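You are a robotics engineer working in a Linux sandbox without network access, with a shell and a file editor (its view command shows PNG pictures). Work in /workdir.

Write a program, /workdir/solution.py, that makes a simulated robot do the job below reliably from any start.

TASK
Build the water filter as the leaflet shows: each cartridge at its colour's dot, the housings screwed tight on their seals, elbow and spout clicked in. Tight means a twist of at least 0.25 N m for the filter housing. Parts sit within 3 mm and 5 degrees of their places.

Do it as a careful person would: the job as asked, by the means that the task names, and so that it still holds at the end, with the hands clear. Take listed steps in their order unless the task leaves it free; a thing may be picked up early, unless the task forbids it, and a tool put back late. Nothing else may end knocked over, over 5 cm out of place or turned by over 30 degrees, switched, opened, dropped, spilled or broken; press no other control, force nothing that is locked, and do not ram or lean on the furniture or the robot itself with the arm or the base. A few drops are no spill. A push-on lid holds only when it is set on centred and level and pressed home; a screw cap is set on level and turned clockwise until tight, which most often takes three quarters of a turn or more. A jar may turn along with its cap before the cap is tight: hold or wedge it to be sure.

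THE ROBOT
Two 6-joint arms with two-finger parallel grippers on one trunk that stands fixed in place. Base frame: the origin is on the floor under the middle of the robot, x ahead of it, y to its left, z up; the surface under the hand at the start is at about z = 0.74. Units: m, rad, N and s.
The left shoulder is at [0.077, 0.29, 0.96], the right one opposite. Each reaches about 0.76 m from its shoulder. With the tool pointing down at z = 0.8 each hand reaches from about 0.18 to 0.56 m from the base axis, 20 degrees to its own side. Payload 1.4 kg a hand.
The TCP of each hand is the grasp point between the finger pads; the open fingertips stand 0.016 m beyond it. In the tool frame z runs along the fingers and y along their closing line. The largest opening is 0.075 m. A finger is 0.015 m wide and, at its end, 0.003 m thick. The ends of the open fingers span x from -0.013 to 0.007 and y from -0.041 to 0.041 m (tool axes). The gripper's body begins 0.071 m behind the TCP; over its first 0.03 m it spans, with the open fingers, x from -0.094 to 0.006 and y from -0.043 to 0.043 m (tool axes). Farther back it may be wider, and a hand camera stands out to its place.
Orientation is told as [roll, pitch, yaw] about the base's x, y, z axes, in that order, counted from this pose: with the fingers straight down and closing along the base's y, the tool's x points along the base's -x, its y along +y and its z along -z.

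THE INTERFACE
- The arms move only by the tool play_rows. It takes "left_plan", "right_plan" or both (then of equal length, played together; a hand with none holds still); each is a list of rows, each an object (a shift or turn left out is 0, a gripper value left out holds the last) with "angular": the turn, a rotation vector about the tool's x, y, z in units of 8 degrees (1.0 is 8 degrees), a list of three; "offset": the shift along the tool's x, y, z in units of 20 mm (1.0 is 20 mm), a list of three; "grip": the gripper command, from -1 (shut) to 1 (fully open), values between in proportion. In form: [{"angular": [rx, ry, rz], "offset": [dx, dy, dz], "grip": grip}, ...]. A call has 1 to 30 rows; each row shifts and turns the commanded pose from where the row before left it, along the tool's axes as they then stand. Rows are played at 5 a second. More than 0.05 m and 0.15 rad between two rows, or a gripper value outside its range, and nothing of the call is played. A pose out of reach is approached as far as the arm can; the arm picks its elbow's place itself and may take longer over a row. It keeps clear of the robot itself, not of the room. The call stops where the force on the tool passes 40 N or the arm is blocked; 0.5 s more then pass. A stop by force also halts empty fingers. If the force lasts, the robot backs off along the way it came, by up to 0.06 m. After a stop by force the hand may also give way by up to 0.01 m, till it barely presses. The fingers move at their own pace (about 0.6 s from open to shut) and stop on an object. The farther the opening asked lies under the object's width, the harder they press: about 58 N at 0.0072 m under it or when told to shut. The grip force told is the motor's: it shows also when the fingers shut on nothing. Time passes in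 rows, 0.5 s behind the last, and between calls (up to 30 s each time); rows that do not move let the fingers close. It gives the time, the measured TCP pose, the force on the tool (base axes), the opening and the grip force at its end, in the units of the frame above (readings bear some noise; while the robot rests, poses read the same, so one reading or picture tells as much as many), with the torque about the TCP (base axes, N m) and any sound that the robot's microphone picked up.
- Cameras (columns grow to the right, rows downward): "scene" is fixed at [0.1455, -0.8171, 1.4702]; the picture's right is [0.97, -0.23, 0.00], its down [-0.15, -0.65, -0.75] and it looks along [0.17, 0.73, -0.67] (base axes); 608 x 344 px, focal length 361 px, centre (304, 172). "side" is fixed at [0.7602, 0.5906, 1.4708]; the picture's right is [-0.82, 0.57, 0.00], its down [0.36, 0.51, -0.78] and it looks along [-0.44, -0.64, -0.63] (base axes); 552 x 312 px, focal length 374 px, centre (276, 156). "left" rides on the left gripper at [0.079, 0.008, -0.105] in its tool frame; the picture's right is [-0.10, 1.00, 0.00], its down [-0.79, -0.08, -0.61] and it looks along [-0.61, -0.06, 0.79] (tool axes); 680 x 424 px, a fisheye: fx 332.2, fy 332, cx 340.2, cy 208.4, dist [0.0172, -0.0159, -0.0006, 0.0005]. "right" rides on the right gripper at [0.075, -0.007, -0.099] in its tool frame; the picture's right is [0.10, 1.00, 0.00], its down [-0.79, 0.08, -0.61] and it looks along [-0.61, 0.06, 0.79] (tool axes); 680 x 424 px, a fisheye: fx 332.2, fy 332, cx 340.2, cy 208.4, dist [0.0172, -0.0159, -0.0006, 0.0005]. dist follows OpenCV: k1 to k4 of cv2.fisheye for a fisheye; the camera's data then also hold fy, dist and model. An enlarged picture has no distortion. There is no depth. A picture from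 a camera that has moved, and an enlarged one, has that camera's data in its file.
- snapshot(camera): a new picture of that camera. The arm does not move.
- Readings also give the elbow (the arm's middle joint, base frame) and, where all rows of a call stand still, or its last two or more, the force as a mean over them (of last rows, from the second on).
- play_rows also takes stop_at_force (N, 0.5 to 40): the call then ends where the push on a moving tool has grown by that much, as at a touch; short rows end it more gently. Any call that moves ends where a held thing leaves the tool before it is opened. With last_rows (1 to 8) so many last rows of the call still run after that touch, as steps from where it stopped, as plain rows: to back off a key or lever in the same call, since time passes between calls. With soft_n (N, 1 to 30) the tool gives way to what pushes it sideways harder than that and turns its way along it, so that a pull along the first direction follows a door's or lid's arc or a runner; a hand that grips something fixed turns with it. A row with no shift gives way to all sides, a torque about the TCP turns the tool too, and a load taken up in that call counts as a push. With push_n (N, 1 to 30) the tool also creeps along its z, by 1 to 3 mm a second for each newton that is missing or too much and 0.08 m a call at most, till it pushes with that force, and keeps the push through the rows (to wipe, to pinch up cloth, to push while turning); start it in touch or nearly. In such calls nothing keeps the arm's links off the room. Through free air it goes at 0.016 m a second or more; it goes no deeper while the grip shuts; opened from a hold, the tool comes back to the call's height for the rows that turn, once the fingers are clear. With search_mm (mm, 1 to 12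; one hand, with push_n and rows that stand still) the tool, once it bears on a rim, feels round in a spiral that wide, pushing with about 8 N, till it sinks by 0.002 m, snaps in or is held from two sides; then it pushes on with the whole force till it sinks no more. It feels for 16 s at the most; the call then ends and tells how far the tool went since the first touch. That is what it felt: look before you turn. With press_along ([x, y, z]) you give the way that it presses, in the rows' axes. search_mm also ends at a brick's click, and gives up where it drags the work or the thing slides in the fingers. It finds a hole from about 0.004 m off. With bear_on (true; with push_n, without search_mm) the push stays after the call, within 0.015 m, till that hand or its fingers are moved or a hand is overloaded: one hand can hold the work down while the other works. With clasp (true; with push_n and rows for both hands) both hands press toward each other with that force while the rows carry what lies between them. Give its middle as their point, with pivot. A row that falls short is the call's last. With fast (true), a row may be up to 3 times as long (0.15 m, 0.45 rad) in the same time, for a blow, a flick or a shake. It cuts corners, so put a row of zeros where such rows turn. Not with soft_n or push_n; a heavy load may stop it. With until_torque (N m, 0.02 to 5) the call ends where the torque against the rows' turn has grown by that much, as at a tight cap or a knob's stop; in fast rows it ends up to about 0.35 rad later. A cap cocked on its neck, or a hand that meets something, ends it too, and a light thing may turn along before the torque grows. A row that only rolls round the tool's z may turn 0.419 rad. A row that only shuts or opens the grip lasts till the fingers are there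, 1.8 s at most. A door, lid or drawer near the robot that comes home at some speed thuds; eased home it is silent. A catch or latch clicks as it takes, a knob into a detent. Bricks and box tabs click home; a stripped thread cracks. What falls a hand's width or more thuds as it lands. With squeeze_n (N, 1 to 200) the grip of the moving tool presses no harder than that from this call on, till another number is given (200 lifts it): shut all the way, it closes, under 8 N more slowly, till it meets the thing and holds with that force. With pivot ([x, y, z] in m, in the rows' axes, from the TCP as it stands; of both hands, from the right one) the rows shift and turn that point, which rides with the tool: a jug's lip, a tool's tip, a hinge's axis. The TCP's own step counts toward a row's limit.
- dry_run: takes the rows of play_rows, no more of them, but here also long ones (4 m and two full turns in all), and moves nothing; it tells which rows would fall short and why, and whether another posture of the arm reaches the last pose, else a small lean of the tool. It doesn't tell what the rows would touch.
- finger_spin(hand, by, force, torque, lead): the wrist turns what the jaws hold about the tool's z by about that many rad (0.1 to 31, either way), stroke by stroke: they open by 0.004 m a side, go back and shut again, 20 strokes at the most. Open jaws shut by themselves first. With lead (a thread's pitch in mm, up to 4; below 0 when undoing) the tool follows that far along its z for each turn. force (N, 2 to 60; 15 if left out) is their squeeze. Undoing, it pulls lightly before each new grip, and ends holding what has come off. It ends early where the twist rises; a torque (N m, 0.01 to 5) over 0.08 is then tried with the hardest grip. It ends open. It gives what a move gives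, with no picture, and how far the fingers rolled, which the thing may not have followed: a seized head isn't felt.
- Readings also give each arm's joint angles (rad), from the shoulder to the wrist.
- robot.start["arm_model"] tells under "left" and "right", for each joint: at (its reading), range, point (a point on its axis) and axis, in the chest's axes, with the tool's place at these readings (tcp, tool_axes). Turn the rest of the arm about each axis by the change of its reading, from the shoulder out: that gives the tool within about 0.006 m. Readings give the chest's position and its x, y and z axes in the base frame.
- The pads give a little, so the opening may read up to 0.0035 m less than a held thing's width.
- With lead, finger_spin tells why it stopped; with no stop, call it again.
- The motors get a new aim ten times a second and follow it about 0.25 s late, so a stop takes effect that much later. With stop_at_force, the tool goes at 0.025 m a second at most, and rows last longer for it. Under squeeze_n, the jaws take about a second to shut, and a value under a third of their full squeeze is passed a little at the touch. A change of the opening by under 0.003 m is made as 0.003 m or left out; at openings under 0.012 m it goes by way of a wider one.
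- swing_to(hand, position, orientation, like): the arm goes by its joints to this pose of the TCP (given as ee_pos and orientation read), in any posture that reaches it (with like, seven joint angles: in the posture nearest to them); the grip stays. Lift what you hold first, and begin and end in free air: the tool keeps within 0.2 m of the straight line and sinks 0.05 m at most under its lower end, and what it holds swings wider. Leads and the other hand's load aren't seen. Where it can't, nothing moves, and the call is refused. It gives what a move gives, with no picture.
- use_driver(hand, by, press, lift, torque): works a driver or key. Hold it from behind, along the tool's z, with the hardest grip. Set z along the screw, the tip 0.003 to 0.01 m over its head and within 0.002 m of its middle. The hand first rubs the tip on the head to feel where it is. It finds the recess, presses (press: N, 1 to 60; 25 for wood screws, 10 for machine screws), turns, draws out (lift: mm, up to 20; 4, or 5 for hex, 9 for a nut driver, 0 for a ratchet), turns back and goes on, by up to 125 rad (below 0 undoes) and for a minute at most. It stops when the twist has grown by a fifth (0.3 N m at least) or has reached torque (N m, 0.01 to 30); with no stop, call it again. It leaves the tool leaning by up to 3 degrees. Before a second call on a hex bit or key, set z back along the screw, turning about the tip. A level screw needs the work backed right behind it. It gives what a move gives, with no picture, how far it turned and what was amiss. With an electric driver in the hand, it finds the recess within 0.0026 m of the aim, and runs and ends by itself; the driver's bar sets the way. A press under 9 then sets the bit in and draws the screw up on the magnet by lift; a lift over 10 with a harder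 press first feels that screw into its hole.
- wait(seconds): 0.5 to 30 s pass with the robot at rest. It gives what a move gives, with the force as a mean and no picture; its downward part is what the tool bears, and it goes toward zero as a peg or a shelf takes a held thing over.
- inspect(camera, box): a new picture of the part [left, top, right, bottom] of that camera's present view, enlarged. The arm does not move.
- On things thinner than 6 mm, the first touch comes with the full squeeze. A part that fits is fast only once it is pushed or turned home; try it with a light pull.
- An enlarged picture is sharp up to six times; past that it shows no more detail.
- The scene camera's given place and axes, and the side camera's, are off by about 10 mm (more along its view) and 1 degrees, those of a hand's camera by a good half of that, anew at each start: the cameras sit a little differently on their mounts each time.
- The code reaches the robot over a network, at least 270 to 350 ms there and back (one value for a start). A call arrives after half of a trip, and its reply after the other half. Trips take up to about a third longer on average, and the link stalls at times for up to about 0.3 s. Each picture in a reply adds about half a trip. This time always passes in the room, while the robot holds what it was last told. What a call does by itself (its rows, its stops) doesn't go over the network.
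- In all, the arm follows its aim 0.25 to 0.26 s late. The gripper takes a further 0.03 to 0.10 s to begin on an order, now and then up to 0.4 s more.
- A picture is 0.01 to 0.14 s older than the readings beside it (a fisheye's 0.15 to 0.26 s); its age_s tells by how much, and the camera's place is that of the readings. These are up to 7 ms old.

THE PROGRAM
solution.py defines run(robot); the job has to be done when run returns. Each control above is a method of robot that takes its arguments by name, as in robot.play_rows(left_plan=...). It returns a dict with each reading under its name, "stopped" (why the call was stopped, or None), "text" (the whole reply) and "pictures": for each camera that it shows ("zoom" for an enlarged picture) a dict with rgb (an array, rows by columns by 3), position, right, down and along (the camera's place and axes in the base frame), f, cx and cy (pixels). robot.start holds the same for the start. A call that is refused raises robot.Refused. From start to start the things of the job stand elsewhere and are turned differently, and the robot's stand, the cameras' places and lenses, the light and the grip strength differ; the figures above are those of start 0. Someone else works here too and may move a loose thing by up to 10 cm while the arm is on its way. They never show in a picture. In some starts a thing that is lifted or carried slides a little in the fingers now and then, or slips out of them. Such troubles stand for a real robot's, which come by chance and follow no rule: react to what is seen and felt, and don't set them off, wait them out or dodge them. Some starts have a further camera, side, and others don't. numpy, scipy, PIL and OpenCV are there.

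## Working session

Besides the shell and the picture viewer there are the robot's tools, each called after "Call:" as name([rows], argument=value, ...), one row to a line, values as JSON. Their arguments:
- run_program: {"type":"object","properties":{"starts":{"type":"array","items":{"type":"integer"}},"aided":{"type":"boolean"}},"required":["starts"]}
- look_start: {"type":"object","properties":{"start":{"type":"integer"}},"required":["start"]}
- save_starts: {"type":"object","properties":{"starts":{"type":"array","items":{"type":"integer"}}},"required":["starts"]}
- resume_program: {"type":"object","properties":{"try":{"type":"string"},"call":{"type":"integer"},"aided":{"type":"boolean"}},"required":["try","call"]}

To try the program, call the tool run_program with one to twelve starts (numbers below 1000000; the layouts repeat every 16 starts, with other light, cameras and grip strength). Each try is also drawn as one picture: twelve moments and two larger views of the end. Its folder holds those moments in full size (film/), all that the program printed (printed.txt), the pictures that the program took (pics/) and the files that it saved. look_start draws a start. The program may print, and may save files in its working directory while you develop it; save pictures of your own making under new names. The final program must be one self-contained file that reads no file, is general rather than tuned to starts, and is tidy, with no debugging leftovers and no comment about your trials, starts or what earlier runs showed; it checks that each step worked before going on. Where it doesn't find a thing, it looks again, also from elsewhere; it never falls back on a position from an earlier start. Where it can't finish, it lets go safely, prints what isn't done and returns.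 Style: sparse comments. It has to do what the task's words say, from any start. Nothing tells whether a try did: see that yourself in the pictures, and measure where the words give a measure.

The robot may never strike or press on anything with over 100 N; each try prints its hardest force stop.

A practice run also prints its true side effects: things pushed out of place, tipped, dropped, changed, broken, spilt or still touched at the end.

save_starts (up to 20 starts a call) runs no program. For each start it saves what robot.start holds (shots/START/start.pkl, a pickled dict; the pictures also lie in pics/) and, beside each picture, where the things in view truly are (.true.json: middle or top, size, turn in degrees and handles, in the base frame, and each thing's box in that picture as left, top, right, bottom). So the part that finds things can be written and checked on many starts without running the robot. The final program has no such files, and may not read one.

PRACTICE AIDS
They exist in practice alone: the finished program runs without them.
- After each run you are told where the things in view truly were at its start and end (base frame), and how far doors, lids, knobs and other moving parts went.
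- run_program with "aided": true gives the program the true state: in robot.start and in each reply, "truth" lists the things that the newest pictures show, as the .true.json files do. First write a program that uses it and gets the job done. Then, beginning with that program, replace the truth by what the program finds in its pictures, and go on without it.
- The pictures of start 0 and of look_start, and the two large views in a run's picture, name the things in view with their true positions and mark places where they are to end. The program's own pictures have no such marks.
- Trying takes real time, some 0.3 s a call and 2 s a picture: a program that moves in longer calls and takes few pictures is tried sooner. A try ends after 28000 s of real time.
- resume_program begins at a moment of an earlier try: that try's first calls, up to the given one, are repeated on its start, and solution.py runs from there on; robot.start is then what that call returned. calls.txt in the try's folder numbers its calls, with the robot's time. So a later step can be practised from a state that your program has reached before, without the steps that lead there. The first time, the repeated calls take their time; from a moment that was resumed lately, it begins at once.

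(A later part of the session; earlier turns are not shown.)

```bash
cd /workdir && cat src/e_arm.py src/e_parts.py
```

```text
# ---------------------------------------------------------------- the arms

OPEN = 0.075
BAND = np.array([0.004, 0.013, 0.010, 0.011, 0.009, 0.008])
FLEX = np.array([0, 0.3, 0.3, 5, 5, 5]) * 1e-3

# Balls round the links: the link, its place before and over the shoulder with all joints at zero, radius.
LINK_BALLS = np.array([
    [0, -0.02, -0.04, 0.05], [0, 0, 0, 0.05], [1, 0, 0.07, 0.045], [1, 0, 0.14, 0.045], [1, 0, 0.2, 0.048],
    [1, 0, 0.264, 0.058], [2, -0.05, 0.28, 0.052], [2, -0.06, 0.34, 0.043], [2, -0.06, 0.4, 0.043],
    [2, -0.06, 0.455, 0.043], [2, -0.06, 0.509, 0.048], [3, -0.085, 0.545, 0.038], [3, -0.112, 0.583, 0.044],
    [3, -0.06, 0.583, 0.044]])
LINK_MASS = np.array([0, 0, 0.3, 0.3, 0.3, 0.3, 0.2, 0.2, 0.2, 0.2, 0.2, 0.2, 0.25, 0.4])
# Balls in a finger: x, distance behind its inner face, z, radius.
FINGER_BALLS = np.array([[x, y, z, r] for z, y, r, xs in (
    (0.0135, 0.001, 0.0025, (0.004, -0.0035)), (0.005, 0.0015, 0.0032, (0.003, -0.005, -0.012)),
    (-0.004, 0.003, 0.004, (0.002, -0.009, -0.02)), (-0.015, 0.0045, 0.005, (0.001, -0.013, -0.027)),
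    (-0.027, 0.008, 0.007, (-0.001, -0.018, -0.035)), (-0.042, 0.012, 0.01, (-0.004, -0.027, -0.05)),
    (-0.06, 0.016, 0.013, (-0.006, -0.033, -0.06, -0.085))) for x in xs])
BODY_BALLS = np.array(
    [[x, y, -0.084, 0.02] for x in (-0.009, -0.044, -0.079) for y in (-0.042, -0.014, 0.014, 0.042)]
    + [[-0.044, 0, -0.12, 0.04], [0.008, 0, -0.128, 0.016], [0.034, 0, -0.128, 0.016], [0.06, 0, -0.128, 0.016],
       [0.091, 0, -0.121, 0.032]])


def hand_balls(width):
    balls = np.vstack([FINGER_BALLS, FINGER_BALLS * [1, -1, 1, 1], BODY_BALLS])
    side = np.repeat([0.5, -0.5, 0], [len(FINGER_BALLS)] * 2 + [len(BODY_BALLS)])
    return balls[:, :3] + (side * width)[..., None] * EY, balls[:, 3]


class Arm:
    """One arm: its readings, its commanded joints, and how its true joints differ from the read ones."""

    def __init__(self, name, start):
        self.name, self.side = name, 1 if name == 'left' else -1
        self.chest = pose(Rotation.from_matrix(np.array(start['chest axes']).T).as_matrix(), start['chest position'])
        self.model = start['arm_model'][name]
        self.chain = self.motors = Chain(self.model, self.chest)
        zero = self.chain.frames(np.zeros(6))
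        shoulder = apply(zero[1], self.chain.point[1])
        self.links = [(int(k), apply(inv(zero[int(k)]), shoulder + self.chest[:3, :3] @ [x, 0, z]))
                      for k, x, z, _ in LINK_BALLS]
        self.offset, self.flex = np.zeros(6), FLEX.copy()
        self.read(start)
        self.lens = View(start['pictures'][name])
        self.mount = inv(self.chain.fk(self.reading)) @ self.lens.T
        self.aim, self.sense, self.synced = self.reading.copy(), np.zeros(6), True
        self.leads = np.array([-BAND, 0 * BAND, BAND])
        self.held, self.grasp = None, None

    def read(self, reply):
        q = np.array(reply[self.name + '_joint angles'])[Chain.USED]
        R = Rotation.from_euler('xyz', reply[self.name + '_orientation']).as_matrix() @ DOWN
        T = self.motors.fk(q)
        weight = np.array([3.0, 3.0, 3.0, 0.8, 0.8, 0.8]) * 1e3
        J = self.motors.jacobian(q, T[:3, 3]) * weight[:, None]
        miss = np.r_[reply[self.name + '_ee_pos'] - T[:3, 3], rotvec(R @ T[:3, :3].T)] * weight
        self.reading = q + np.linalg.solve(J.T @ J + np.eye(6) * 1e6, J.T @ miss)
        self.width = reply[self.name + '_gripper_width']
        self.force = np.array(reply[self.name + '_force'])
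        self.moment = np.array(reply[self.name + '_moment'])

    def lead(self):
        """How far each joint's aim has to be ahead for it to move the way it is going."""
        return self.leads[self.sense.astype(int) + 1, np.arange(6)]

    def learn_leads(self, before):
        moved = (self.reading - before) * self.sense > 0.002
        lag = np.clip((self.aim - self.reading) * self.sense, -0.3 * BAND, 2.2 * BAND) * self.sense
        self.leads[self.sense.astype(int) + 1, np.arange(6)] += 0.6 * moved * (lag - self.lead())

    def footing(self, x):
        """A small move of the whole arm about its foot."""
        return shift(self.motors.point[0]) @ nudge(x) @ shift(-self.motors.point[0])

    def link_places(self, frames):
        return np.stack([apply(frames[k], p) for k, p in self.links], -2)

    def weight_torque(self, q):
        frames = self.chain.frames(q)
        hand = apply(frames[-1] @ self.chain.home, [-0.035, 0, -0.09])
        places = np.concatenate([self.link_places(frames), hand[..., None, :]], -2)
        borne = np.r_[LINK_MASS, 0.75] * (np.r_[LINK_BALLS[:, 0], 5] >= np.arange(6)[:, None])
        points, axes = self.chain.axes(q)
        lever = borne @ places - borne.sum(1)[:, None] * points
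        return dot(np.cross(lever, -9.81 * EZ), axes)

    def error(self, q):
        return self.offset + self.flex * self.weight_torque(q)

    @property
    def q(self):
        return self.reading + self.error(self.reading)

    @property
    def T(self):
        return self.chain.fk(self.q)

    def balls(self, q, width=None, load=None):
        """Middles and radii of the balls round the links, the hand and its load."""
        hand, radii = hand_balls(self.width if width is None else width)
        if load is None and self.held:
            load = self.held.balls_from(self.grasp)
        if load is not None and len(load):
            hand, radii = np.vstack([hand, load[:, :3]]), np.r_[radii, load[:, 3]]
        frames = self.chain.frames(q)
        places = np.concatenate([self.link_places(frames), apply(frames[-1] @ self.chain.home, hand)], -2)
        return places, np.r_[LINK_BALLS[:, 3], radii]


# ---------------------------------------------------------------- the room

class Solid:
    """A box (three half sizes) or a cylinder along z (radius and half length)."""

    def __init__(self, T, half):
        self.T, self.half = T, np.asarray(half, float)

    def moved(self, T):
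        return Solid(T @ self.T, self.half)

    def distance(self, p):
        local = np.abs((p - self.T[:3, 3]) @ self.T[:3, :3])
        if len(self.half) == 2:
            local = np.stack([np.hypot(local[..., 0], local[..., 1]), local[..., 2]], -1)
        d = local - self.half
        return np.sqrt((np.maximum(d, 0) ** 2).sum(-1)) + np.minimum(d.max(-1), 0)


def box(low, high):
    low, high = np.asarray(low, float), np.asarray(high, float)
    return Solid(shift((low + high) / 2), (high - low) / 2)


def rod(a, b, r):
    a, b = np.asarray(a, float), np.asarray(b, float)
    return Solid(frame(b - a, [0.3, 0.9, 0.1], (a + b) / 2), [r, norm(b - a) / 2])


def ball_gaps(a, ra, b, rb):
    """Least gap between two sets of balls, for each pose."""
    square = dot(a, a)[..., :, None] + dot(b, b)[..., None, :] - 2 * a @ np.swapaxes(b, -1, -2)
    return (np.sqrt(np.maximum(square, 0)) - ra[:, None] - rb).min((-1, -2))


def solid_gaps(places, radii, solids, far=0.05):
    """Least gap between balls and the table or these solids, for each pose."""
    flat, r = places.reshape(-1, 3), np.broadcast_to(radii, places.shape[:-1]).ravel()
    least = np.minimum(flat[:, 2] - r - TABLE, far)
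    square = dot(flat, flat)
    for solid in solids:
        c = solid.T[:3, 3]
        near = np.flatnonzero(square - 2 * flat @ c + c @ c < (norm(solid.half) + r + far) ** 2)
        least[near] = np.minimum(least[near], solid.distance(flat[near]) - r[near])
    return least.reshape(places.shape[:-1]).min(-1)


TRUNK = [box([-0.08, -0.455, 0.795], [0.17, 0.455, 0.868]), rod([-0.04, 0, 0.86], [-0.04, 0, 1.7], 0.04)]


class Space:
    """The free room of one arm among solids and the other arm."""

    def __init__(self, arm, solids, other=None, width=None, load=None):
        self.arm, self.solids, self.width, self.load = arm, TRUNK + list(solids), width, load
        self.other = other

    def clearance(self, q):
        q = np.atleast_2d(q)
        out = np.full(len(q), -1.0)
        reachable = np.flatnonzero(self.arm.chain.margin(q) > 0.02)
        for part in np.array_split(reachable, len(reachable) // 400 + 1):
            if not len(part):
                continue
            places, radii = self.arm.balls(q[part], self.width, self.load)
            least = solid_gaps(places[:, 4:], radii[4:], self.solids)
            hand = len(LINK_BALLS)
            least = np.minimum(least, ball_gaps(places[:, hand:], radii[hand:], places[:, :9], radii[:9]))
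            if self.other is not None:
                least = np.minimum(least, ball_gaps(places, radii, *self.other))
            out[part] = least
        return out

    def clearance_at(self, T):
        return self.clearance(self.arm.chain.ik(T))

    def passable(self, a, b, need):
        """need: the clearance wanted at a, on the way, and at b."""
        length = joint_length(b - a)
        t = np.linspace(0, 1, int(length / 0.015) + 3)
        wanted = np.minimum(need[1], np.minimum(need[0] + 0.15 * t * length, need[2] + 0.15 * (1 - t) * length))
        q = a + t[:, None] * (b - a)
        return all((self.clearance(q[k::4]) >= wanted[k::4]).all() for k in (2, 0, 1, 3) if k < len(q))

    def route(self, a, b, rng, room=0.02):
        """Joint waypoints of a free way from a to b, or None."""
        ends = self.clearance(np.array([a, b])) - 0.002
        nodes = np.array([a, b])
        blocked, checked = set(), set()
        for batch in range(4):
            need = np.r_[ends, np.full(len(nodes) - 2, room)]
            cost = joint_length(nodes[:, None] - nodes) + 0.03
            for _ in range(150):
                for i, j in blocked:
                    cost[i, j] = cost[j, i] = np.inf
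                way = shortest_way(cost)
                if way is None:
                    break
                for i, j in zip(way[:-1], way[1:]):
                    if (i, j) in checked:
                        continue
                    if not self.passable(nodes[i], nodes[j], (need[i], room, need[j])):
                        blocked.add((i, j))
                        break
                    checked.add((i, j))
                else:
                    return nodes[way]
            nodes = np.vstack([nodes, self.detours(a, b, rng, room + 0.005, batch)])
        return None

    def detours(self, a, b, rng, room, wider):
        chain, n = self.arm.chain, 120
        t = np.clip(rng.uniform(-0.4, 1.4, (n, 1)), 0, 1)
        T = chain.fk(a + t * (b - a) + rng.normal(0, 0.08 * wider, (n, 6)))
        T[:, :3, 3] += (rng.normal(0, 0.02 + 0.02 * wider, (n, 3)) + EZ * rng.uniform(0, 0.16, (n, 1))
                        - T[:, :3, 2] * rng.uniform(0, 0.08, (n, 1)))
        q = chain.ik(T)
        return q[self.clearance(q) >= room][:14 + 8 * wider]


def joint_length(dq):
    return np.sqrt(((dq * [0.5, 0.5, 0.4, 0.25, 0.2, 0.15]) ** 2).sum(-1))


def shortest_way(cost):
    """Nodes from the first to the second."""
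    total, before = cost[0].copy(), np.zeros(len(cost), int)
    for _ in range(4):
        through = total[:, None] + cost
        better = through.min(0) < total - 1e-9
        before[better], total[better] = through.argmin(0)[better], through.min(0)[better]
    if not np.isfinite(total[1]):
        return None
    way = [1]
    while way[-1]:
        way.append(int(before[way[-1]]))
    return way[::-1]


# ---------------------------------------------------------------- the things

def upright(z=0.0):
    return shift([0, 0, TABLE + z])


def lying(middle, height, side=1, slope=0.0):
    """On its side, with this point of it over the origin."""
    return upright(height) @ spin(side * np.pi / 2, EX) @ spin(slope, EX) @ shift(-np.asarray(middle, float))


def pinches(points, closing, along, angles, depths, width, cost=0.0):
    """Holds that close along one axis: rows of the tool's pose in the part's frame, the width, and a cost.

    At angle 0 the fingers point against along; depth is how far beyond the TCP the point lies.
    """
    points, along = np.atleast_2d(points), np.asarray(along, float)
    k, angle, depth = grid(np.arange(len(points)), np.radians(angles), depths)
    poses = frame(-along, np.cross(closing, -along), points[k]) @ spin(angle, EY) @ shift(0.001 * EX - depth[:, None] * EZ)
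    return np.c_[poses.reshape(-1, 16), np.full(len(k), width), np.asarray(cost + 0.0 * k) + 25 * np.maximum(depth, 0)]


class Holds:
    def __init__(self, *rows):
        self.rows = np.vstack(rows)
        self.poses, self.width, self.cost = self.rows[:, :16].reshape(-1, 4, 4), self.rows[:, 16], self.rows[:, 17]

    def costing(self, cost):
        return Holds(np.c_[self.rows[:, :17], cost])


class Thing:
    """Something in the room: T is its pose, or None while it isn't known.

    rests: the poses in which it can lie at the origin, each with how far it may be turned either way.
    """
    solids, rests, colour, reach, sure = [], [], None, 0.03, 0.6

    def __init__(self, name):
        self.name, self.T, self.placed = name, None, False

    @property
    def middle(self):
        return apply(inv(self.rests[0][0]), [0, 0, self.rests[0][0][2, 3]])


class Leaflet(Thing):
    SLOPE, WIDE, LONG = 0.63, 0.21, 0.327
    CARD = spin(SLOPE, EY)
    solids = [box([0, -WIDE, 0], [0.004, WIDE, LONG]).moved(CARD), box([0.03, -WIDE, 0], [0.3, WIDE, 0.03])]
    rests, reach = [(upright(), 0.7)], 0.21

    def outline(self, eye):
        o, t = Outline(eye), np.linspace(0.02, 0.98, 40)[:, None]
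        up = self.CARD[:3, 2]
        o.add(EY * self.WIDE * (2 * t - 1), EY, -up, LIGHT)
        for side in (1, -1):
            o.add(side * self.WIDE * EY + up * self.LONG * t[:24], up, side * EY, ANY)
        return o.table()


class Rest(Thing):
    HALF = np.array([0.125, 0.019, 0.009])
    solids = [box(-HALF * [1, 1, 0], HALF)]
    rests, reach = [(upright(), np.pi / 2)], 0.13
    colour, coloured = 'wood', [box([-0.125, y, 0], [0.125, y + 0.009, 0.009]) for y in (-0.019, 0.01)]

    def outline(self, eye):
        o = Outline(eye)
        for y, side in ((0.019, 1), (0.01, -1), (-0.01, 1), (-0.019, -1)):
            z = 0.001 if side * (eye[1] - y) > 0 else 0.0085
            o.add([[x, y, z] for x in np.linspace(-0.11, 0.11, 16)], EX, side * EY, WOOD)
            for end in (1, -1):
                z = 0.001 if end * eye[0] > 0.125 else 0.0085
                o.add([[0.125 * end, y - side * d, z] for d in (0.002, 0.004)], EY, end * EX, WOOD)
        return o.table()


class Part(Thing):
    """A thing to fit: its z axis points up once it is in place, from its lower end."""
    round, squeeze, play, room = True, 40, 0.016, 0.0005

    def balls_from(self, grasp):
        return np.hstack([apply(inv(grasp), self.balls[:, :3]), self.balls[:, 3:]])


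def ball_ring(z, radius, r, n):
    a = np.arange(n) * 2 * np.pi / n
    return np.stack(np.broadcast_arrays((radius - r) * np.cos(a), (radius - r) * np.sin(a), z, r), 1)


def ball_row(a, b, r):
    places = np.linspace(a, b, int(norm(np.subtract(b, a)) / (1.3 * r)) + 2)
    return np.hstack([places, np.full((len(places), 1), r)])


class Seal(Part):
    OUTER, INNER, HIGH = 0.0285, 0.0245, 0.004
    balls = ball_ring(HIGH / 2, OUTER, 0.002, 16)
    solids = [rod(a[:3], b[:3], 0.002) for a, b in zip(balls, np.roll(balls, 1, 0))]
    rests, colour, coloured = [(upright(0.009), 0), (upright(), 0)], 'red', solids
    holds = Holds(pinches([0.0265, 0, 0.002], EX, EZ, range(-20, 60, 5), [0.0105, 0.0115, 0.0125], 0.004))
    squeeze, play, rise = 15, 0.011, 0.035

    def outline(self, eye):
        o = Outline(eye)
        o.rim(EZ * (self.HIGH - 0.0003), self.OUTER, EZ, RED, 40)
        o.rim(EZ * 0.0003, self.OUTER, -EZ, RED, 40)
        for z, side in zip((self.HIGH - 0.0003, 0.0003), ('near', 'far') if eye[2] > 0 else ('far', 'near')):
            o.circle(EZ * z, self.INNER, RED, 40, EZ, side, hole=True)
        return o.table()


class Cartridge(Part):
    RADIUS, LONG = 0.0189, 0.098
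    solids = [rod(0 * EZ, LONG * EZ, RADIUS)]
    balls = np.vstack([ball_row(EZ * RADIUS, EZ * (LONG - RADIUS), RADIUS), ball_ring(0.006, RADIUS, 0.006, 6),
                       ball_ring(LONG - 0.006, RADIUS, 0.006, 6)])
    rests, reach = [(upright(), 0), (lying(EZ * LONG / 2, RADIUS), np.pi / 2)], 0.055
    holds = Holds(*(pinches(EZ * z, EX, EZ, range(-180, 180, 10), [0.0, 0.006], 2 * 0.0189, cost)
                    for z, cost in ((0.078, 0), (0.086, 0.1), (0.06, 0.2), (0.035, 0.5), (0.018, 0.5))))
    rise = 0.03

    shade = None

    def outline(self, eye):
        o, tint = Outline(eye), GREEN if self.shade == 'green' else ANY
        o.flanks(0 * EZ, EZ * self.LONG, self.RADIUS, tint, 16)
        for z, axis in ((0, -EZ), (self.LONG, EZ)):
            o.rim(EZ * z, self.RADIUS, axis, tint, 28, ANY)
            if unit(eye - EZ * z) @ axis > 0.3:
                o.circle(EZ * z, 0.0087, ANY, 14)
        return o.table()


class Housing(Part):
    COLLAR, COLLAR_TOP, RADIUS, LONG = 0.0292, 0.02, 0.028, 0.117
    solids = [rod(EZ * COLLAR_TOP, EZ * LONG, RADIUS), rod(0 * EZ, EZ * COLLAR_TOP, COLLAR)]
    balls = np.vstack([ball_row(EZ * COLLAR, EZ * (LONG - RADIUS), RADIUS), ball_ring(0.008, COLLAR, 0.008, 8),
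                       ball_ring(LONG - 0.009, RADIUS, 0.009, 8)])
    rests = [(lying(EZ * LONG / 2, 0.0287, 1, 0.012), np.pi / 2), (lying(EZ * LONG / 2, 0.0287, -1, -0.012), np.pi / 2),
             (upright(), 0), (upright(LONG) @ spin(np.pi, EX), 0)]
    colour, coloured, reach = 'clear', solids[:1], 0.07
    holds = Holds(*(pinches(EZ * z, EX, EZ, range(-180, 180, 10), [0.0, 0.007], 2 * 0.028, cost)
                    for z, cost in ((0.095, 0), (0.075, 0.1), (0.055, 0.3), (0.035, 0.5))))
    rise = 0.12

    def outline(self, eye):
        o, top = Outline(eye), EZ * self.COLLAR_TOP
        o.rim(0 * EZ, self.COLLAR, -EZ, ANY, 36, ANY)
        o.rim(top, self.COLLAR, EZ, LIGHT, 36, ANY)
        o.flanks(0 * EZ, top, self.COLLAR, ANY, 4)
        o.solid(EZ * 0.001, top, self.COLLAR - 0.002)
        if unit(eye - top)[2] > 0.2:
            o.circle(top, 0.0247, ANY, 20)
        o.faint = True
        o.flanks(top, EZ * 0.112, self.RADIUS, ANY, 18)
        if unit(eye - EZ * self.LONG)[2] > 0.55:
            o.rim(EZ * 0.112, self.RADIUS, EZ, ANY, 28)
        else:
            o.rim(EZ * self.LONG, 0.0248, EZ, ANY, 28)
        return o.table()


STEM_R, STEM_LONG = 0.005, 0.018


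class Elbow(Part):
    RADIUS, LONG, BRANCH, OUTLET = 0.008, 0.046, 0.037, 0.022
    solids = [rod(EZ * STEM_LONG, EZ * LONG, RADIUS), rod(0 * EZ, EZ * STEM_LONG, STEM_R),
              rod(EZ * BRANCH, [OUTLET + 0.002, 0, BRANCH], RADIUS)]
    balls = np.vstack([ball_row(EZ * STEM_R, EZ * STEM_LONG, STEM_R), ball_row(EZ * 0.025, EZ * 0.039, RADIUS),
                       ball_row([0.008, 0, BRANCH], [0.017, 0, BRANCH], RADIUS)])
    rests = [(lying([0.008, 0, 0.023], 0.008, side), np.pi) for side in (1, -1)]
    round, colour, coloured = False, 'blue', solids
    holds = Holds(
        *(pinches(EZ * z, side * axis, EZ, range(-180, 180, 10), [0.003, 0.007, 0.01], width, cost)
          for side in (1, -1) for z, axis, width, cost in ((0.036, EY, 0.016, 0), (0.024, EX, 0.016, 0.3),
                                                         (0.008, EX, 0.01, 0.6), (0.008, EY, 0.01, 0.6))),
        *(pinches([0.008, 0, 0.037], side * EX, EZ, range(-180, 180, 10), [0.003, 0.007, 0.01], 0.032, 0.2)
          for side in (1, -1)))
    rise = 0.03

    def outline(self, eye):
        o, fork, r = Outline(eye), EZ * self.BRANCH, self.RADIUS
        for a, b, radius, n in ((EZ * 0.0015, EZ * STEM_LONG, STEM_R, 8), (EZ * STEM_LONG, EZ * 0.045, r, 10),
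                                (fork + EX * 0.003, fork + EX * self.OUTLET, r, 8)):
            o.flanks(a, b, radius, BLUE, n)
            o.solid(a, b, radius - 0.0003)
        o.solid(fork, fork + EX * (self.OUTLET + 0.002), 0.006)
        o.rim(0 * EZ, 0.0038, -EZ, BLUE, 12)
        o.rim(EZ * STEM_LONG, r, -EZ, BLUE, 16)
        o.rim(EZ * self.LONG, 0.006, EZ, BLUE, 14)
        o.rim(fork + EX * self.OUTLET, r, EX, BLUE, 16)
        return o.table()


class Spout(Part):
    TUBE, COLLAR, BEND, STRAIGHT = 0.006, 0.0075, 0.042, 0.141
    ARC = EX * BEND + EZ * STRAIGHT + turned(-EX * BEND, EY, np.linspace(0, np.pi, 25)[:, None].ravel())
    NOZZLE = EX * 2 * BEND + EZ * np.array([[0.12], [0.131]])
    PIECES = [(EZ * 0.03, EZ * STRAIGHT, TUBE), (EZ * 0.001, EZ * STEM_LONG, STEM_R), (EZ * STEM_LONG, EZ * 0.03, COLLAR),
              (NOZZLE[0], NOZZLE[1], COLLAR), (NOZZLE[1], ARC[-1], TUBE), *zip(ARC[:-1:4], ARC[4::4], [TUBE] * 6)]
    solids = [rod(*piece) for piece in PIECES]
    balls = np.vstack([ball_row(EZ * STEM_R, EZ * STEM_LONG, STEM_R), ball_row(EZ * 0.025, EZ * STRAIGHT, COLLAR),
                       np.c_[ARC[2::2], [TUBE] * 12], np.c_[NOZZLE + EZ * 0.004, [COLLAR] * 2]])
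    rests = [(lying([0.042, 0, 0.095], 0.007, side, 0.01 * side), np.pi) for side in (1, -1)]
    round, reach, sure = False, 0.11, 0.5
    holds = Holds(*(pinches(EZ * z, turned(EX, EZ, a), EZ, range(-150, 160, 10), [0.004, 0.0105], 0.012, cost)
                    for a in np.radians(np.arange(0, 360, 30)) for z, cost in ((0.045, 0), (0.07, 0.1), (0.1, 0.3), (0.13, 0.5))))
    rise = 0.03

    def outline(self, eye):
        o = Outline(eye)
        for z in (STEM_LONG, 0.03):
            o.circle(EZ * z, self.COLLAR, ANY, 12, side='near')
        o.faint = True
        for (a, b, r), n in zip(self.PIECES, (24, 8, 4, 3, 2)):
            o.flanks(a, b, r, ANY, n)
            o.solid(a, b, r - 0.0005)
        for a, b in zip(self.ARC[:-1], self.ARC[1:]):
            o.flanks(a, b, self.TUBE, ANY, 1)
        o.rim(0 * EZ, 0.004, -EZ, ANY, 12)
        o.rim(self.NOZZLE[0], self.COLLAR, -EZ, ANY, 12)
        return o.table()


class Base(Thing):
    solids = ([box(-PLATE * [1, 1, 0], PLATE)] + [rod(p, p + EZ * PORT_TOP, PORT_R) for p in PORTS.values()]
              + [rod(p, p + EZ * z, r) for p in SEATS for z, r in ((BOSS_TOP, BOSS_R), (PEG_TOP, PEG_R))])
    rests, reach = [(upright(), np.pi / 2)], 0.185
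    covered = (0, 0, 0)

    def outline(self, eye):
        return base_outline(eye, self.covered)
```

```bash
cd /workdir && cat src/f_rig.py src/g_cal.py src/g_map.py src/h_job.py
```

```text
# ---------------------------------------------------------------- moving

class Trouble(Exception):
    """A step did not go as planned."""


class Rig:
    """The robot's controls, in terms of true poses."""

    def __init__(self, robot):
        self.robot = robot
        self.left, self.right = self.arms = [Arm(name, robot.start) for name in HANDS]
        self.rng = np.random.default_rng(1)
        self.heard = ''

    def other(self, arm):
        return self.right if arm is self.left else self.left

    def call(self, control, **arguments):
        try:
            reply = getattr(self.robot, control)(**arguments)
        except self.robot.Refused as refusal:
            raise Trouble(f'{control} was refused: {refusal}')
        if 'left_ee_pos' in reply:
            for arm in self.arms:
                arm.read(reply)
        return reply

    def rows(self, arm, aims):
        T = arm.chain.fk(np.vstack([arm.aim, aims]))
        steps = inv(T[:-1]) @ T[1:]
        return [{'offset': (D[:3, 3] / 0.02).tolist(), 'angular': (rotvec(D) / np.radians(8)).tolist()}
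                for D in steps]

    def split(self, arm, aims, step, turn):
        """The same way in rows that are no longer than this."""
        out, last = [], arm.aim
        for aim in aims:
            T = arm.chain.fk(np.linspace(last, aim, 9))
            D = inv(T[:-1]) @ T[1:]
            size = max(np.linalg.norm(D[:, :3, 3], axis=1).max() / step, np.linalg.norm(rotvec(D), axis=1).max() / turn)
            out.extend(np.linspace(last, aim, int(8 * size) + 2)[1:])
            last = aim
        return np.array(out)

    def play(self, arm, aims, step=0.035, turn=0.135, **options):
        """Commands these joint angles one after the other."""
        aims = self.split(arm, aims, step, turn)
        for first in range(0, len(aims), 30):
            part = aims[first:first + 30]
            reply = self.call('play_rows', **{arm.name + '_plan': self.rows(arm, part)}, **options)
            arm.aim = part[-1]
            if reply['stopped']:
                arm.aim, arm.sense, arm.synced = arm.reading.copy(), np.zeros(6), False
                raise Trouble(f"the {arm.name} arm was stopped: {reply['stopped']}")
        return reply

    def follow(self, arm, way, free=True, extra=0.0, **options):
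        """Goes along true joint angles, leading each joint by its friction; free: nothing is touched."""
        way = np.atleast_2d(way)
        if np.isnan(way).any():
            raise Trouble(f'a pose is out of reach of the {arm.name} arm')
        aims, last, before = [], arm.reading, arm.reading
        for q in way - arm.error(way):
            moved = np.abs(q - last) > 0.0008
            sense = np.where(moved, np.sign(q - last), arm.sense)
            before = np.where(sense != arm.sense, last, before)
            arm.sense, last = sense, np.where(moved, q, last)
            aims.append(q + arm.lead() + extra)
        reply = self.play(arm, aims, **options)
        if free:
            arm.learn_leads(before)
        return reply

    def line(self, arm, goal, step=0.012, turn=0.1, **options):
        start = arm.T
        distance, angle = gap(start, goal)
        n = int(max(distance / step, angle / turn)) + 1
        return self.follow(arm, arm.chain.ik(blend(start, goal, np.arange(1, n + 1) / n)), **options)

    def settle(self, arm, goal, within=0.0005, point=(0, 0, 0), tries=6):
        """Works the joints through their friction till this point of the tool is where goal has it."""
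        for attempt in range(tries):
            miss = norm(apply(arm.T, point) - apply(goal, point))
            if miss < within and gap(arm.T, goal)[1] < 15 * within:
                break
            before, short = arm.reading, arm.chain.ik(goal) - arm.q
            self.line(arm, goal, step=0.006)
            stuck = (np.abs(short) > 0.001) & ((arm.reading - before) * arm.sense < 0.3 * np.abs(short))
            arm.leads[arm.sense.astype(int) + 1, np.arange(6)] += stuck * arm.sense * 0.15 * BAND
        return norm(apply(arm.T, point) - apply(goal, point))

    def grip(self, arm, width, squeeze=200):
        row = {'grip': float(np.clip(2 * width / OPEN - 1, -1, 1))}
        return self.call('play_rows', **{arm.name + '_plan': [row]}, squeeze_n=squeeze)

    def look(self, arm, at=None, size=0.1):
        """A picture of the hand's camera; with at, enlarged to show size metres round that point."""
        camera = arm.T @ arm.mount
        if at is None:
            pic = self.call('snapshot', camera=arm.name)['pictures'][arm.name]
        else:
            p = apply(inv(camera), at)
            half = np.clip(arm.lens.f[0] * np.arctan(size / norm(p)), 40, 190)
            middle = np.clip(arm.lens.pixel(p), half, [arm.lens.w - half, arm.lens.h - half])
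            part = [int(round(v)) for v in np.r_[middle - half, middle + half]]
            pic = self.call('inspect', camera=arm.name, box=part)['pictures']['zoom']
        view = View(pic)
        view.arm, view.reading, view.width, view.T = arm, arm.reading.copy(), arm.width, camera
        block_gripper(view, inv(arm.mount), arm.width)
        other = self.other(arm)
        block_gripper(view, inv(camera) @ other.T, other.width)
        places, radii = other.balls(other.q, load=np.zeros((0, 4)))
        block_balls(view, places[radii > 0.014], radii[radii > 0.014])
        return view


# ---------------------------------------------------------------- calibration

def flat_move(x):
    """A shift along the table and a turn about the upright."""
    return pose(rot(EZ * x[2]), (x[0], x[1], 0))


def root(info):
    values, vectors = np.linalg.eigh(info)
    return np.sqrt(np.maximum(values, 0))[:, None] * vectors.T


def twist(T):
    return np.concatenate([T[..., :3, 3], rotvec(T)], -1)


def fit_mount(arm, views):
    """Where the camera sits on the hand, from the outline of the open fingers."""
    tool = inv(arm.mount)
    for view in views:
        view.blocked[:] = 9
    terms = [(v, lambda eye, v=v: finger_outline(eye, v.width), lambda x: nudge(x) @ tool) for v in views]
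    fits = []
    for depth in (0.0, -0.007, 0.007):
        fit = Fit(terms, [0.006] * 3 + [0.006] * 3, [0, 0, depth, 0, 0, 0])
        fit.coarse(40, together=True)
        fits.append(fit.refine((10, 8, 6, 4, 3, 2)))
    best = max(fits, key=lambda fit: fit.share)
    arm.mount = inv(nudge(best.x) @ tool)
    arm.fingers = arm.mount.copy(), best.info / len(views) + np.diag(best.spread ** -2)
    for view in views:
        block_gripper(view, inv(arm.mount), view.width)
    return best.share


def camera_pose(view):
    arm = view.arm
    return arm.chain.fk(view.reading + arm.error(view.reading)) @ arm.mount


def sight_base(view, base, doubt=1.0):
    """The base's pose in one camera's frame, with the fit that tells how sure it is."""
    X = inv(camera_pose(view)) @ base
    fit = Fit([(view, base_outline, lambda x: nudge(x) @ X)], np.array([0.008] * 3 + [0.05] * 3) * doubt)
    if doubt > 0.3:
        fit.coarse(40 * doubt, 3)
    fit.refine((10, 8, 6, 4, 3, 2, 2) if doubt > 0.3 else (5, 4, 3, 2, 2))
    return nudge(fit.x) @ X, fit


def calibrate(arms, sightings, base):
    """Joint errors, camera mounts and the base's pose that best explain (view, base in camera, info)."""
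    per_arm = np.r_[[0.012] * 3, 0.035, 0.035, 0.045, 1e-6, 0.0007, 0.0007, [0.003] * 3,
                    0.0015, 0.0015, 0.002, 0.004, 0.004, 1e-6, [0.01] * 6]
    spread = np.r_[per_arm, per_arm, 0.05, 0.05, 0.3]
    floor = np.diag([0.0004] * 3 + [0.002] * 3) ** 2
    sets = []
    for arm in arms:
        own = [s for s in sightings if s[0].arm is arm]
        q = np.array([s[0].reading for s in own]).reshape(-1, 6)
        weights = [root(np.linalg.inv(np.linalg.inv(s[2] + 100 * np.eye(6)) + floor)) for s in own]
        sets.append((q, arm.weight_torque(q) if own else q, np.array([s[1] for s in own]), np.array(weights)))

    def misses(x):
        prior, seen = [(x / spread)[-3:]], [np.zeros((0, 6))]
        for arm, e, (q, torque, found, weights) in zip(arms, x[:-3].reshape(2, -1), sets):
            prior += [e[:18] / per_arm[:18], root(arm.fingers[1]) @ e[18:]]
            if len(q):
                tool = arm.footing(e[12:18]) @ arm.motors.fk(q + e[:6] + (FLEX + e[6:12]) * torque)
                X = nudge(e[18:]) @ inv(tool @ arm.fingers[0]) @ base @ flat_move(x[-3:])
                seen.append((weights @ twist(X @ inv(found))[..., None])[..., 0])
        return np.concatenate(prior), np.vstack(seen)

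    x = np.zeros(len(spread))
    for scale in (1e5, 1e3, 100, 30, 15, 15):
        prior, r = misses(x)
        flat = lambda prior, seen: np.r_[prior, (seen / np.sqrt(1 + dot(r, r) / scale)[:, None]).ravel()]
        J = np.stack([(flat(*misses(x + d)) - flat(prior, r)) * 1e3 for d in np.diag(spread * 1e-3)], 1)
        x = x - spread * np.linalg.solve(J.T @ J, J.T @ flat(prior, r))
    for arm, e in zip(arms, x[:-3].reshape(2, -1)):
        arm.offset, arm.flex, arm.mount = e[:6], FLEX + e[6:12], arm.fingers[0] @ inv(nudge(e[18:]))
        arm.chain = Chain(arm.model, arm.footing(e[12:18]) @ arm.chest)
    return base @ flat_move(x[-3:])


# ---------------------------------------------------------------- finding things on the table

# Each colour: its tint against the table's, and the range in which that begins to count.
COLOURS = {'red': (RED, 0.2, 0.6), 'blue': (BLUE, 0.2, 0.6), 'wood': (WOOD, 0.05, 0.3),
           'clear': (BLUE, -0.04, 0.12)}


class Chart:
    """Level maps of the work area, put together from several pictures."""
    STEP, LEVELS = 0.003, TABLE + np.array([0.002, 0.01, 0.026, 0.098, 0.114])
    X, Y = np.arange(0.09, 0.84, STEP), np.arange(-0.72, 0.72, STEP)

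    def __init__(self, views):
        self.views, self.layers = views, {}
        for view in views:
            uv, weight = self.cells(view, TABLE)
            light = np.log(sample(view.soft, uv) + 8)[weight > 0.1]
            view.table = np.median(light, 0) if len(light) > 200 else np.log(np.median(view.soft, (0, 1)) + 8)

    def cells(self, view, z, every=6):
        x, y = self.X[::every], self.Y[::every]
        world = np.stack(np.broadcast_arrays(x[:, None], y, z), -1)
        p = apply(inv(view.T), world)
        depth = np.linalg.norm(p, axis=-1)
        uv = view.pixel(p)
        steep = (view.T[2, 3] - z) / depth
        return uv, view.clear(uv, depth) * np.minimum(1, 0.35 / depth) ** 2 * np.clip(2 * steep - 0.6, 0, 1)

    def level(self, z):
        """The pictures' mean at this height: the direction of edges (as a doubled angle), and each colour."""
        if z not in self.layers:
            sums, total = np.zeros((len(self.X), len(self.Y), 2 + len(COLOURS)), np.float32), 0.15
            for view in self.views:
                uv, weight = self.cells(view, z, 1)
                shown, total = weight > 0, total + weight
                if shown.any():
                    a, b = (unit(np.gradient(uv, axis=k)[shown]) for k in (0, 1))
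                    xx, xy, yy = sample(view.edges(), uv[shown]).T
                    form = lambda a, b: (xx * a[:, 0] * b[:, 0] + yy * a[:, 1] * b[:, 1]
                                         + xy * (a[:, 0] * b[:, 1] + a[:, 1] * b[:, 0]))
                    colour = np.log(sample(view.soft, uv[shown]) + 8) - view.table
                    maps = [form(a, a) - form(b, b), 2 * form(a, b)]
                    maps += [ramp(colour @ tint, low, high) for tint, low, high in COLOURS.values()]
                    sums[shown] += (np.array(maps) * weight[shown]).T
            self.layers[z] = dict(zip(['cos', 'sin', *COLOURS], cv2.split(sums / total[..., None].astype(np.float32))))
        return self.layers[z]

    def match(self, thing, T):
        """For each cell: how well the maps agree with the thing standing there as T has it at the origin."""
        rows = thing.outline(apply(inv(T), [0, 0, 3.0]))
        p, t = apply(T, rows[:, :3]), rows[:, 3:6] @ T[:3, :3].T
        z = min(self.LEVELS, key=lambda level: abs(level - np.median(p[rows[:, 12] > 0, 2])))
        keep = (rows[:, 12] > 0) & (np.abs(p[:, 2] - z) < 0.022)
        n = int(thing.reach / self.STEP) + 8
        at, angle = tuple(np.round(p[keep, :2].T / self.STEP).astype(int) + n), 2 * np.arctan2(t[keep, 1], t[keep, 0])
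        fit = lambda name, kernel: cv2.filter2D(self.level(z)[name], -1, kernel.astype(np.float32),
                                                borderType=cv2.BORDER_CONSTANT)
        cos, sin = np.zeros((2, 2 * n + 1, 2 * n + 1))
        np.add.at(cos, at, -np.cos(angle) / len(angle))
        np.add.at(sin, at, -np.sin(angle) / len(angle))
        score = fit('cos', cos) + fit('sin', sin)
        if not thing.colour:
            return score
        s = np.arange(-n, n + 1) * self.STEP
        cells = np.stack(np.broadcast_arrays(s[:, None], s, apply(T, thing.middle)[2]), -1)
        d = np.min([solid.moved(T).distance(cells) for solid in thing.coloured], 0)
        core, ring, side = d < 0.001, (d > 0.004) & (d < 0.018), cells[..., :2] @ unit(T[:2, 0])
        around = np.maximum(*[fit(thing.colour, half / half.sum()) for half in (ring & (side > 0), ring & (side < 0))])
        return np.sqrt(np.maximum(fit(thing.colour, core / core.sum()) - around, 0) * np.maximum(score + 0.25, 0))

    def guesses(self, thing, free=None):
        """The likeliest poses of a thing, best first; the cells that are free may change on the way."""
        poses, best, index = [], [], []
        for rest, turn in thing.rests:
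            poses.append(spin(np.linspace(-turn, turn, int(2 * turn * thing.reach / 0.006) + 1)) @ rest)
            scores = np.array([self.match(thing, T) for T in poses[-1]])
            best.append(scores.max(0))
            index.append(scores.argmax(0))
        best = np.array(best)
        while True:
            if free is not None:
                best *= free
            k, i, j = np.unravel_index(best.argmax(), best.shape)
            yield float(best[k, i, j]), shift([self.X[i], self.Y[j], 0]) @ poses[k][index[k][i, j]]
            best[k, np.hypot(self.X[:, None] - self.X[i], self.Y - self.Y[j]) < min(0.7 * thing.reach + 0.01, 0.06)] = 0


def shown_points(view, T, outline):
    X = inv(view.T) @ T
    return place_outline(view, X, outline(inv(X)[:3, 3]))[2].sum() * min(1, 0.3 / norm(X[:3, 3]))


def find_base(views):
    """The base's pose as one of the pictures has it, or None."""
    best = 0.5, None
    guesses = islice(Chart(views).guesses(Base('base')), 4)
    for guess in [T @ spin(flip) for _, T in guesses for flip in (0, np.pi)]:
        for view in sorted(views, key=lambda v: -shown_points(v, guess, base_outline))[:3]:
            for yaw in (0, -0.08, 0.08):
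                X, fit = sight_base(view, guess @ spin(yaw))
                if fit.count > 100 and fit.share > best[0]:
                    T = view.T @ X
                    best = fit.share, shift([*T[:2, 3], TABLE]) @ spin(np.arctan2(T[1, 0], T[0, 0]))
        if best[0] > 0.8:
            break
    return best[1]


def sight(thing, view, T, spread):
    """A fit of one picture that moves a lying thing along the table; the rest is the camera's error."""
    middle = shift(apply(T, thing.middle))
    before, after = inv(view.T) @ middle, inv(middle) @ T
    fit = Fit([(view, thing.outline, lambda x: before @ nudge(x) @ after)],
              [spread, spread, 0.0012, 0.006, 0.006, min(spread / thing.reach, 0.15)])
    reach = np.clip(2.5 * spread * 332 / norm(before[:3, 3]), 4, 16)
    return fit.search(reach).search(reach / 2).refine((2, 2))


def locate(thing, views, T, spread=0.005, most=4):
    """How well the pictures show a thing that lies about at T, and where they have it."""
    shown = np.array([shown_points(view, T, thing.outline) for view in views])
    best = [views[k] for k in np.argsort(-shown)[:most] if shown[k] > max(0.4 * shown.max(), 8)]
    if not best:
        return 0.0, T
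    for _ in range(3):
        fits = [sight(thing, view, T, spread) for view in best]
        x, share = np.array([fit.x for fit in fits]), np.array([fit.share for fit in fits])
        agree = np.ones(len(fits))
        for _ in range(3):
            weight = share ** 4 * agree + 1e-9
            mean = weight @ x / weight.sum()
            agree = 1 / (1 + (np.linalg.norm((x - mean) * [1, 1, 0, 0, 0, thing.reach], axis=1) / 0.006) ** 4)
        middle = shift(apply(T, thing.middle))
        T = middle @ flat_move(mean[[0, 1, 5]]) @ inv(middle) @ T
        if norm(mean * [1, 1, 0, 0, 0, thing.reach]) < 0.6 * spread:
            break
    return float(np.mean(share * agree)), T


def colour_at(views, points):
    """The middling colour of these points against the table's."""
    seen = [np.zeros((1, 3))]
    for view in views:
        p = apply(inv(view.T), points)
        uv, depth = view.pixel(p), np.linalg.norm(p, axis=1)
        ok = view.clear(uv, depth) & (depth < 0.5)
        if ok.any():
            seen.append(np.log(sample(view.soft, uv[ok]) + 8) - view.table)
    return np.median(np.vstack(seen), 0)


def colour_names(colours):
    """Which of three colours is the green, the white and the black one."""
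    green = int(np.argmax([c @ GREEN for c in colours]))
    white = max((k for k in range(3) if k != green), key=lambda k: colours[k].sum())
    return ['green' if k == green else 'white' if k == white else 'black' for k in range(3)]


def footprint(things, margin=0.0):
    """The cells of a chart that these things stand on."""
    cells = np.stack(np.broadcast_arrays(Chart.X[:, None], Chart.Y, TABLE + 0.004), -1)
    taken = np.zeros(cells.shape[:2], bool)
    for thing in things:
        for solid in thing.solids:
            solid = solid.moved(thing.T)
            cells[..., 2] = solid.T[2, 3]
            taken |= solid.distance(cells) < margin
    return taken


def behind(outline, T, things):
    """The outline of a thing at T, less what these things hide."""
    rods = [solid.moved(inv(T) @ thing.T) for thing in things for solid in thing.solids if len(solid.half) == 2]

    def shape(eye):
        rows = outline(eye)
        for solid in rods:
            a, b = apply(solid.T, [-EZ * solid.half[1], EZ * solid.half[1]])
            rows[hidden(rows[:, :3], eye, a, b, solid.half[0] + 0.001), 12] = 0
        return rows
    return shape


# ---------------------------------------------------------------- looking and getting about

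WORK_AREA = np.stack(grid(np.arange(0.18, 0.72, 0.04), np.arange(-0.62, 0.63, 0.04), [TABLE + 0.02]), 1)
UNSEEN = [box([0.15, -1, 0.7], [0.9, 1, 0.865]),
          Solid(shift([0.57, 0, TABLE]) @ spin(0.63, EY) @ shift([0.2, 0, 0.17]), [0.2, 0.6, 0.17])]


class Cell(Rig):
    """The robot among the things that it knows of."""

    def __init__(self, robot):
        super().__init__(robot)
        self.things, self.unseen = [], UNSEEN

    def solids(self, skip=()):
        known = [t for t in self.things if t.T is not None and t not in skip and all(a.held is not t for a in self.arms)]
        return self.unseen + [s.moved(t.T) for t in known for s in t.solids]

    def parked(self, arm):
        return arm.chain.ik(tool_down([0.27, 0.43 * arm.side, 1.06], 0.4 * arm.side, 0.3))

    def space(self, arm, skip=(), alone=False, **shape):
        """alone: as it is once the other arm is parked."""
        other = self.other(arm)
        return Space(arm, self.solids(skip), other.balls(self.parked(other) if alone else other.q), **shape)

    def go(self, arm, q, skip=(), make_way=True):
        """Takes the arm through free air to these joint angles."""
        space, other = self.space(arm, skip), self.other(arm)
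        in_way = ball_gaps(*arm.balls(q), *space.other) < 0.02
        way = None if in_way and make_way else space.route(arm.q, q, self.rng)
        if way is None and make_way and joint_length(other.q - self.parked(other)) > 0.03:
            self.park(other)
            return self.go(arm, q, skip, False)
        if way is None:
            way = space.route(arm.q, q, self.rng, room=0.008)
        if way is None:
            raise Trouble(f'no free way for the {arm.name} arm')
        legs = [np.linspace(a, b, int(joint_length(b - a) / 0.1) + 2)[1:] for a, b in zip(way[:-1], way[1:])]
        self.follow(arm, np.vstack([np.vstack([leg, leg[-1]]) for leg in legs])[:-1])

    def park(self, arm):
        if joint_length(arm.q - self.parked(arm)) > 0.03:
            self.go(arm, self.parked(arm), make_way=False)

    def viewpoints(self, space, targets, near, far, low=0.15, count=250):
        """Joint angles of free poses whose camera looks at one of the targets, and the cameras' poses."""
        arm, rng, n = space.arm, self.rng, 30 * count
        targets = np.atleast_2d(targets)
        up, azimuth = rng.uniform(low, 1, n), rng.uniform(-np.pi, np.pi, n)
        back = np.stack([np.sqrt(1 - up ** 2) * np.cos(azimuth), np.sqrt(1 - up ** 2) * np.sin(azimuth), up], 1)
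        eye = targets[rng.integers(len(targets), size=n)] + back * rng.uniform(near, far, (n, 1))
        cameras = frame(-back, rng.normal(size=(n, 3)), eye) @ spin(-0.22, EX)
        q = arm.chain.ik(cameras @ inv(arm.mount))
        keep = np.flatnonzero((arm.chain.margin(q) > 0.06) & (np.abs(q[:, 0]) < 1.4))[:2 * count]
        keep = keep[space.clearance(q[keep]) > 0.025][:count]
        return q[keep], cameras[keep]

    def scan(self, cells, count, near=0.28, far=0.4):
        """Pictures that show these places, each from several sides."""
        options, shown = [], []
        for arm in self.arms:
            if arm.held:
                continue
            q, cameras = self.viewpoints(self.space(arm, alone=True), cells, near, far, low=0.6)
            block_gripper(arm.lens, inv(arm.mount), OPEN)
            p = apply(inv(cameras), cells)
            depth = np.linalg.norm(p, axis=-1)
            ray = unit(cameras[:, None, :3, 3] - cells)
            worth = arm.lens.clear(arm.lens.pixel(p), depth) * np.minimum(1, near / depth) ** 2 * ray[..., 2]
            sides = np.maximum(0, 0.35 + ray[..., :2] @ np.array([[1, -1, 0, 0], [0, 0, 1, -1]]))
            options += [(arm, each) for each in q]
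            shown.append(worth[..., None] * sides)
        shown, total, chosen = np.concatenate(shown), 0, []
        for _ in range(min(count, len(options))):
            both = total + shown
            best = (np.sqrt(both).sum((1, 2)) + 2 * np.sqrt(both.sum(2)).sum(1)).argmax()
            total, shown[best] = both[best], 0
            chosen.append(options[best])
        return self.visit(chosen)

    def visit(self, stops, at=None, size=0.1):
        """A picture from each of these (arm, joint angles) that can be got to."""
        views = []
        for arm in self.arms:
            own = [q for a, q in stops if a is arm]
            while own:
                q = own.pop(int(np.argmin([joint_length(q - arm.q) for q in own])))
                try:
                    self.go(arm, q)
                except Trouble:
                    continue
                views.append(self.look(arm, at, size))
        return views

    def calibrate(self, views):
        """Finds the base, and learns from its pictures where the hands and their cameras truly are."""
        for arm in self.arms:
            own = [v for v in views if v.arm is arm]
            fit_mount(arm, own[:6])
        base, sightings = None, {}
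        for attempt in range(4):
            for view in views:
                view.T = camera_pose(view)
            if base is None:
                base = find_base(views)
            if base is None:
                views += self.scan(WORK_AREA[np.abs(WORK_AREA[:, 1]) < 0.3], 4)
                continue
            base = self.learn(views, sightings, base)
            wanted = [(arm, q) for arm in self.arms for q in self.new_postures(arm, base, sightings)]
            if not wanted:
                break
            views += self.visit(wanted)
            base = self.learn(views, sightings, base)
        if base is None:
            raise Trouble('the base was not found')
        for view in views:
            view.T = camera_pose(view)
        return base

    def learn(self, views, sightings, base):
        for doubt in (1.0, 0.5):
            for view in views:
                view.T = camera_pose(view)
                if view not in sightings and shown_points(view, base, base_outline) > 70:
                    X, fit = sight_base(view, base, doubt)
                    if fit.share > 0.65 and fit.count > 70:
                        sightings[view] = view, X, fit.info
            base = calibrate(self.arms, list(sightings.values()), base)
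        return base

    def new_postures(self, arm, base, sightings):
        """Looks at the base from postures unlike those that it was seen from."""
        known = [view.reading for view in sightings if view.arm is arm]
        if len(known) >= 8:
            return []
        q, _ = self.viewpoints(self.space(arm, alone=True), apply(base, SEATS + EZ * 0.03), 0.2, 0.32, low=0.5)
        chosen = []
        for _ in range(min(9 - len(known), len(q))):
            apart = np.linalg.norm((q[:, None] - np.array(known + chosen + [arm.q])) * [1, 1, 1, 1, 1, 0.5], axis=-1)
            chosen.append(q[apart.min(1).argmax()])
        return chosen
```

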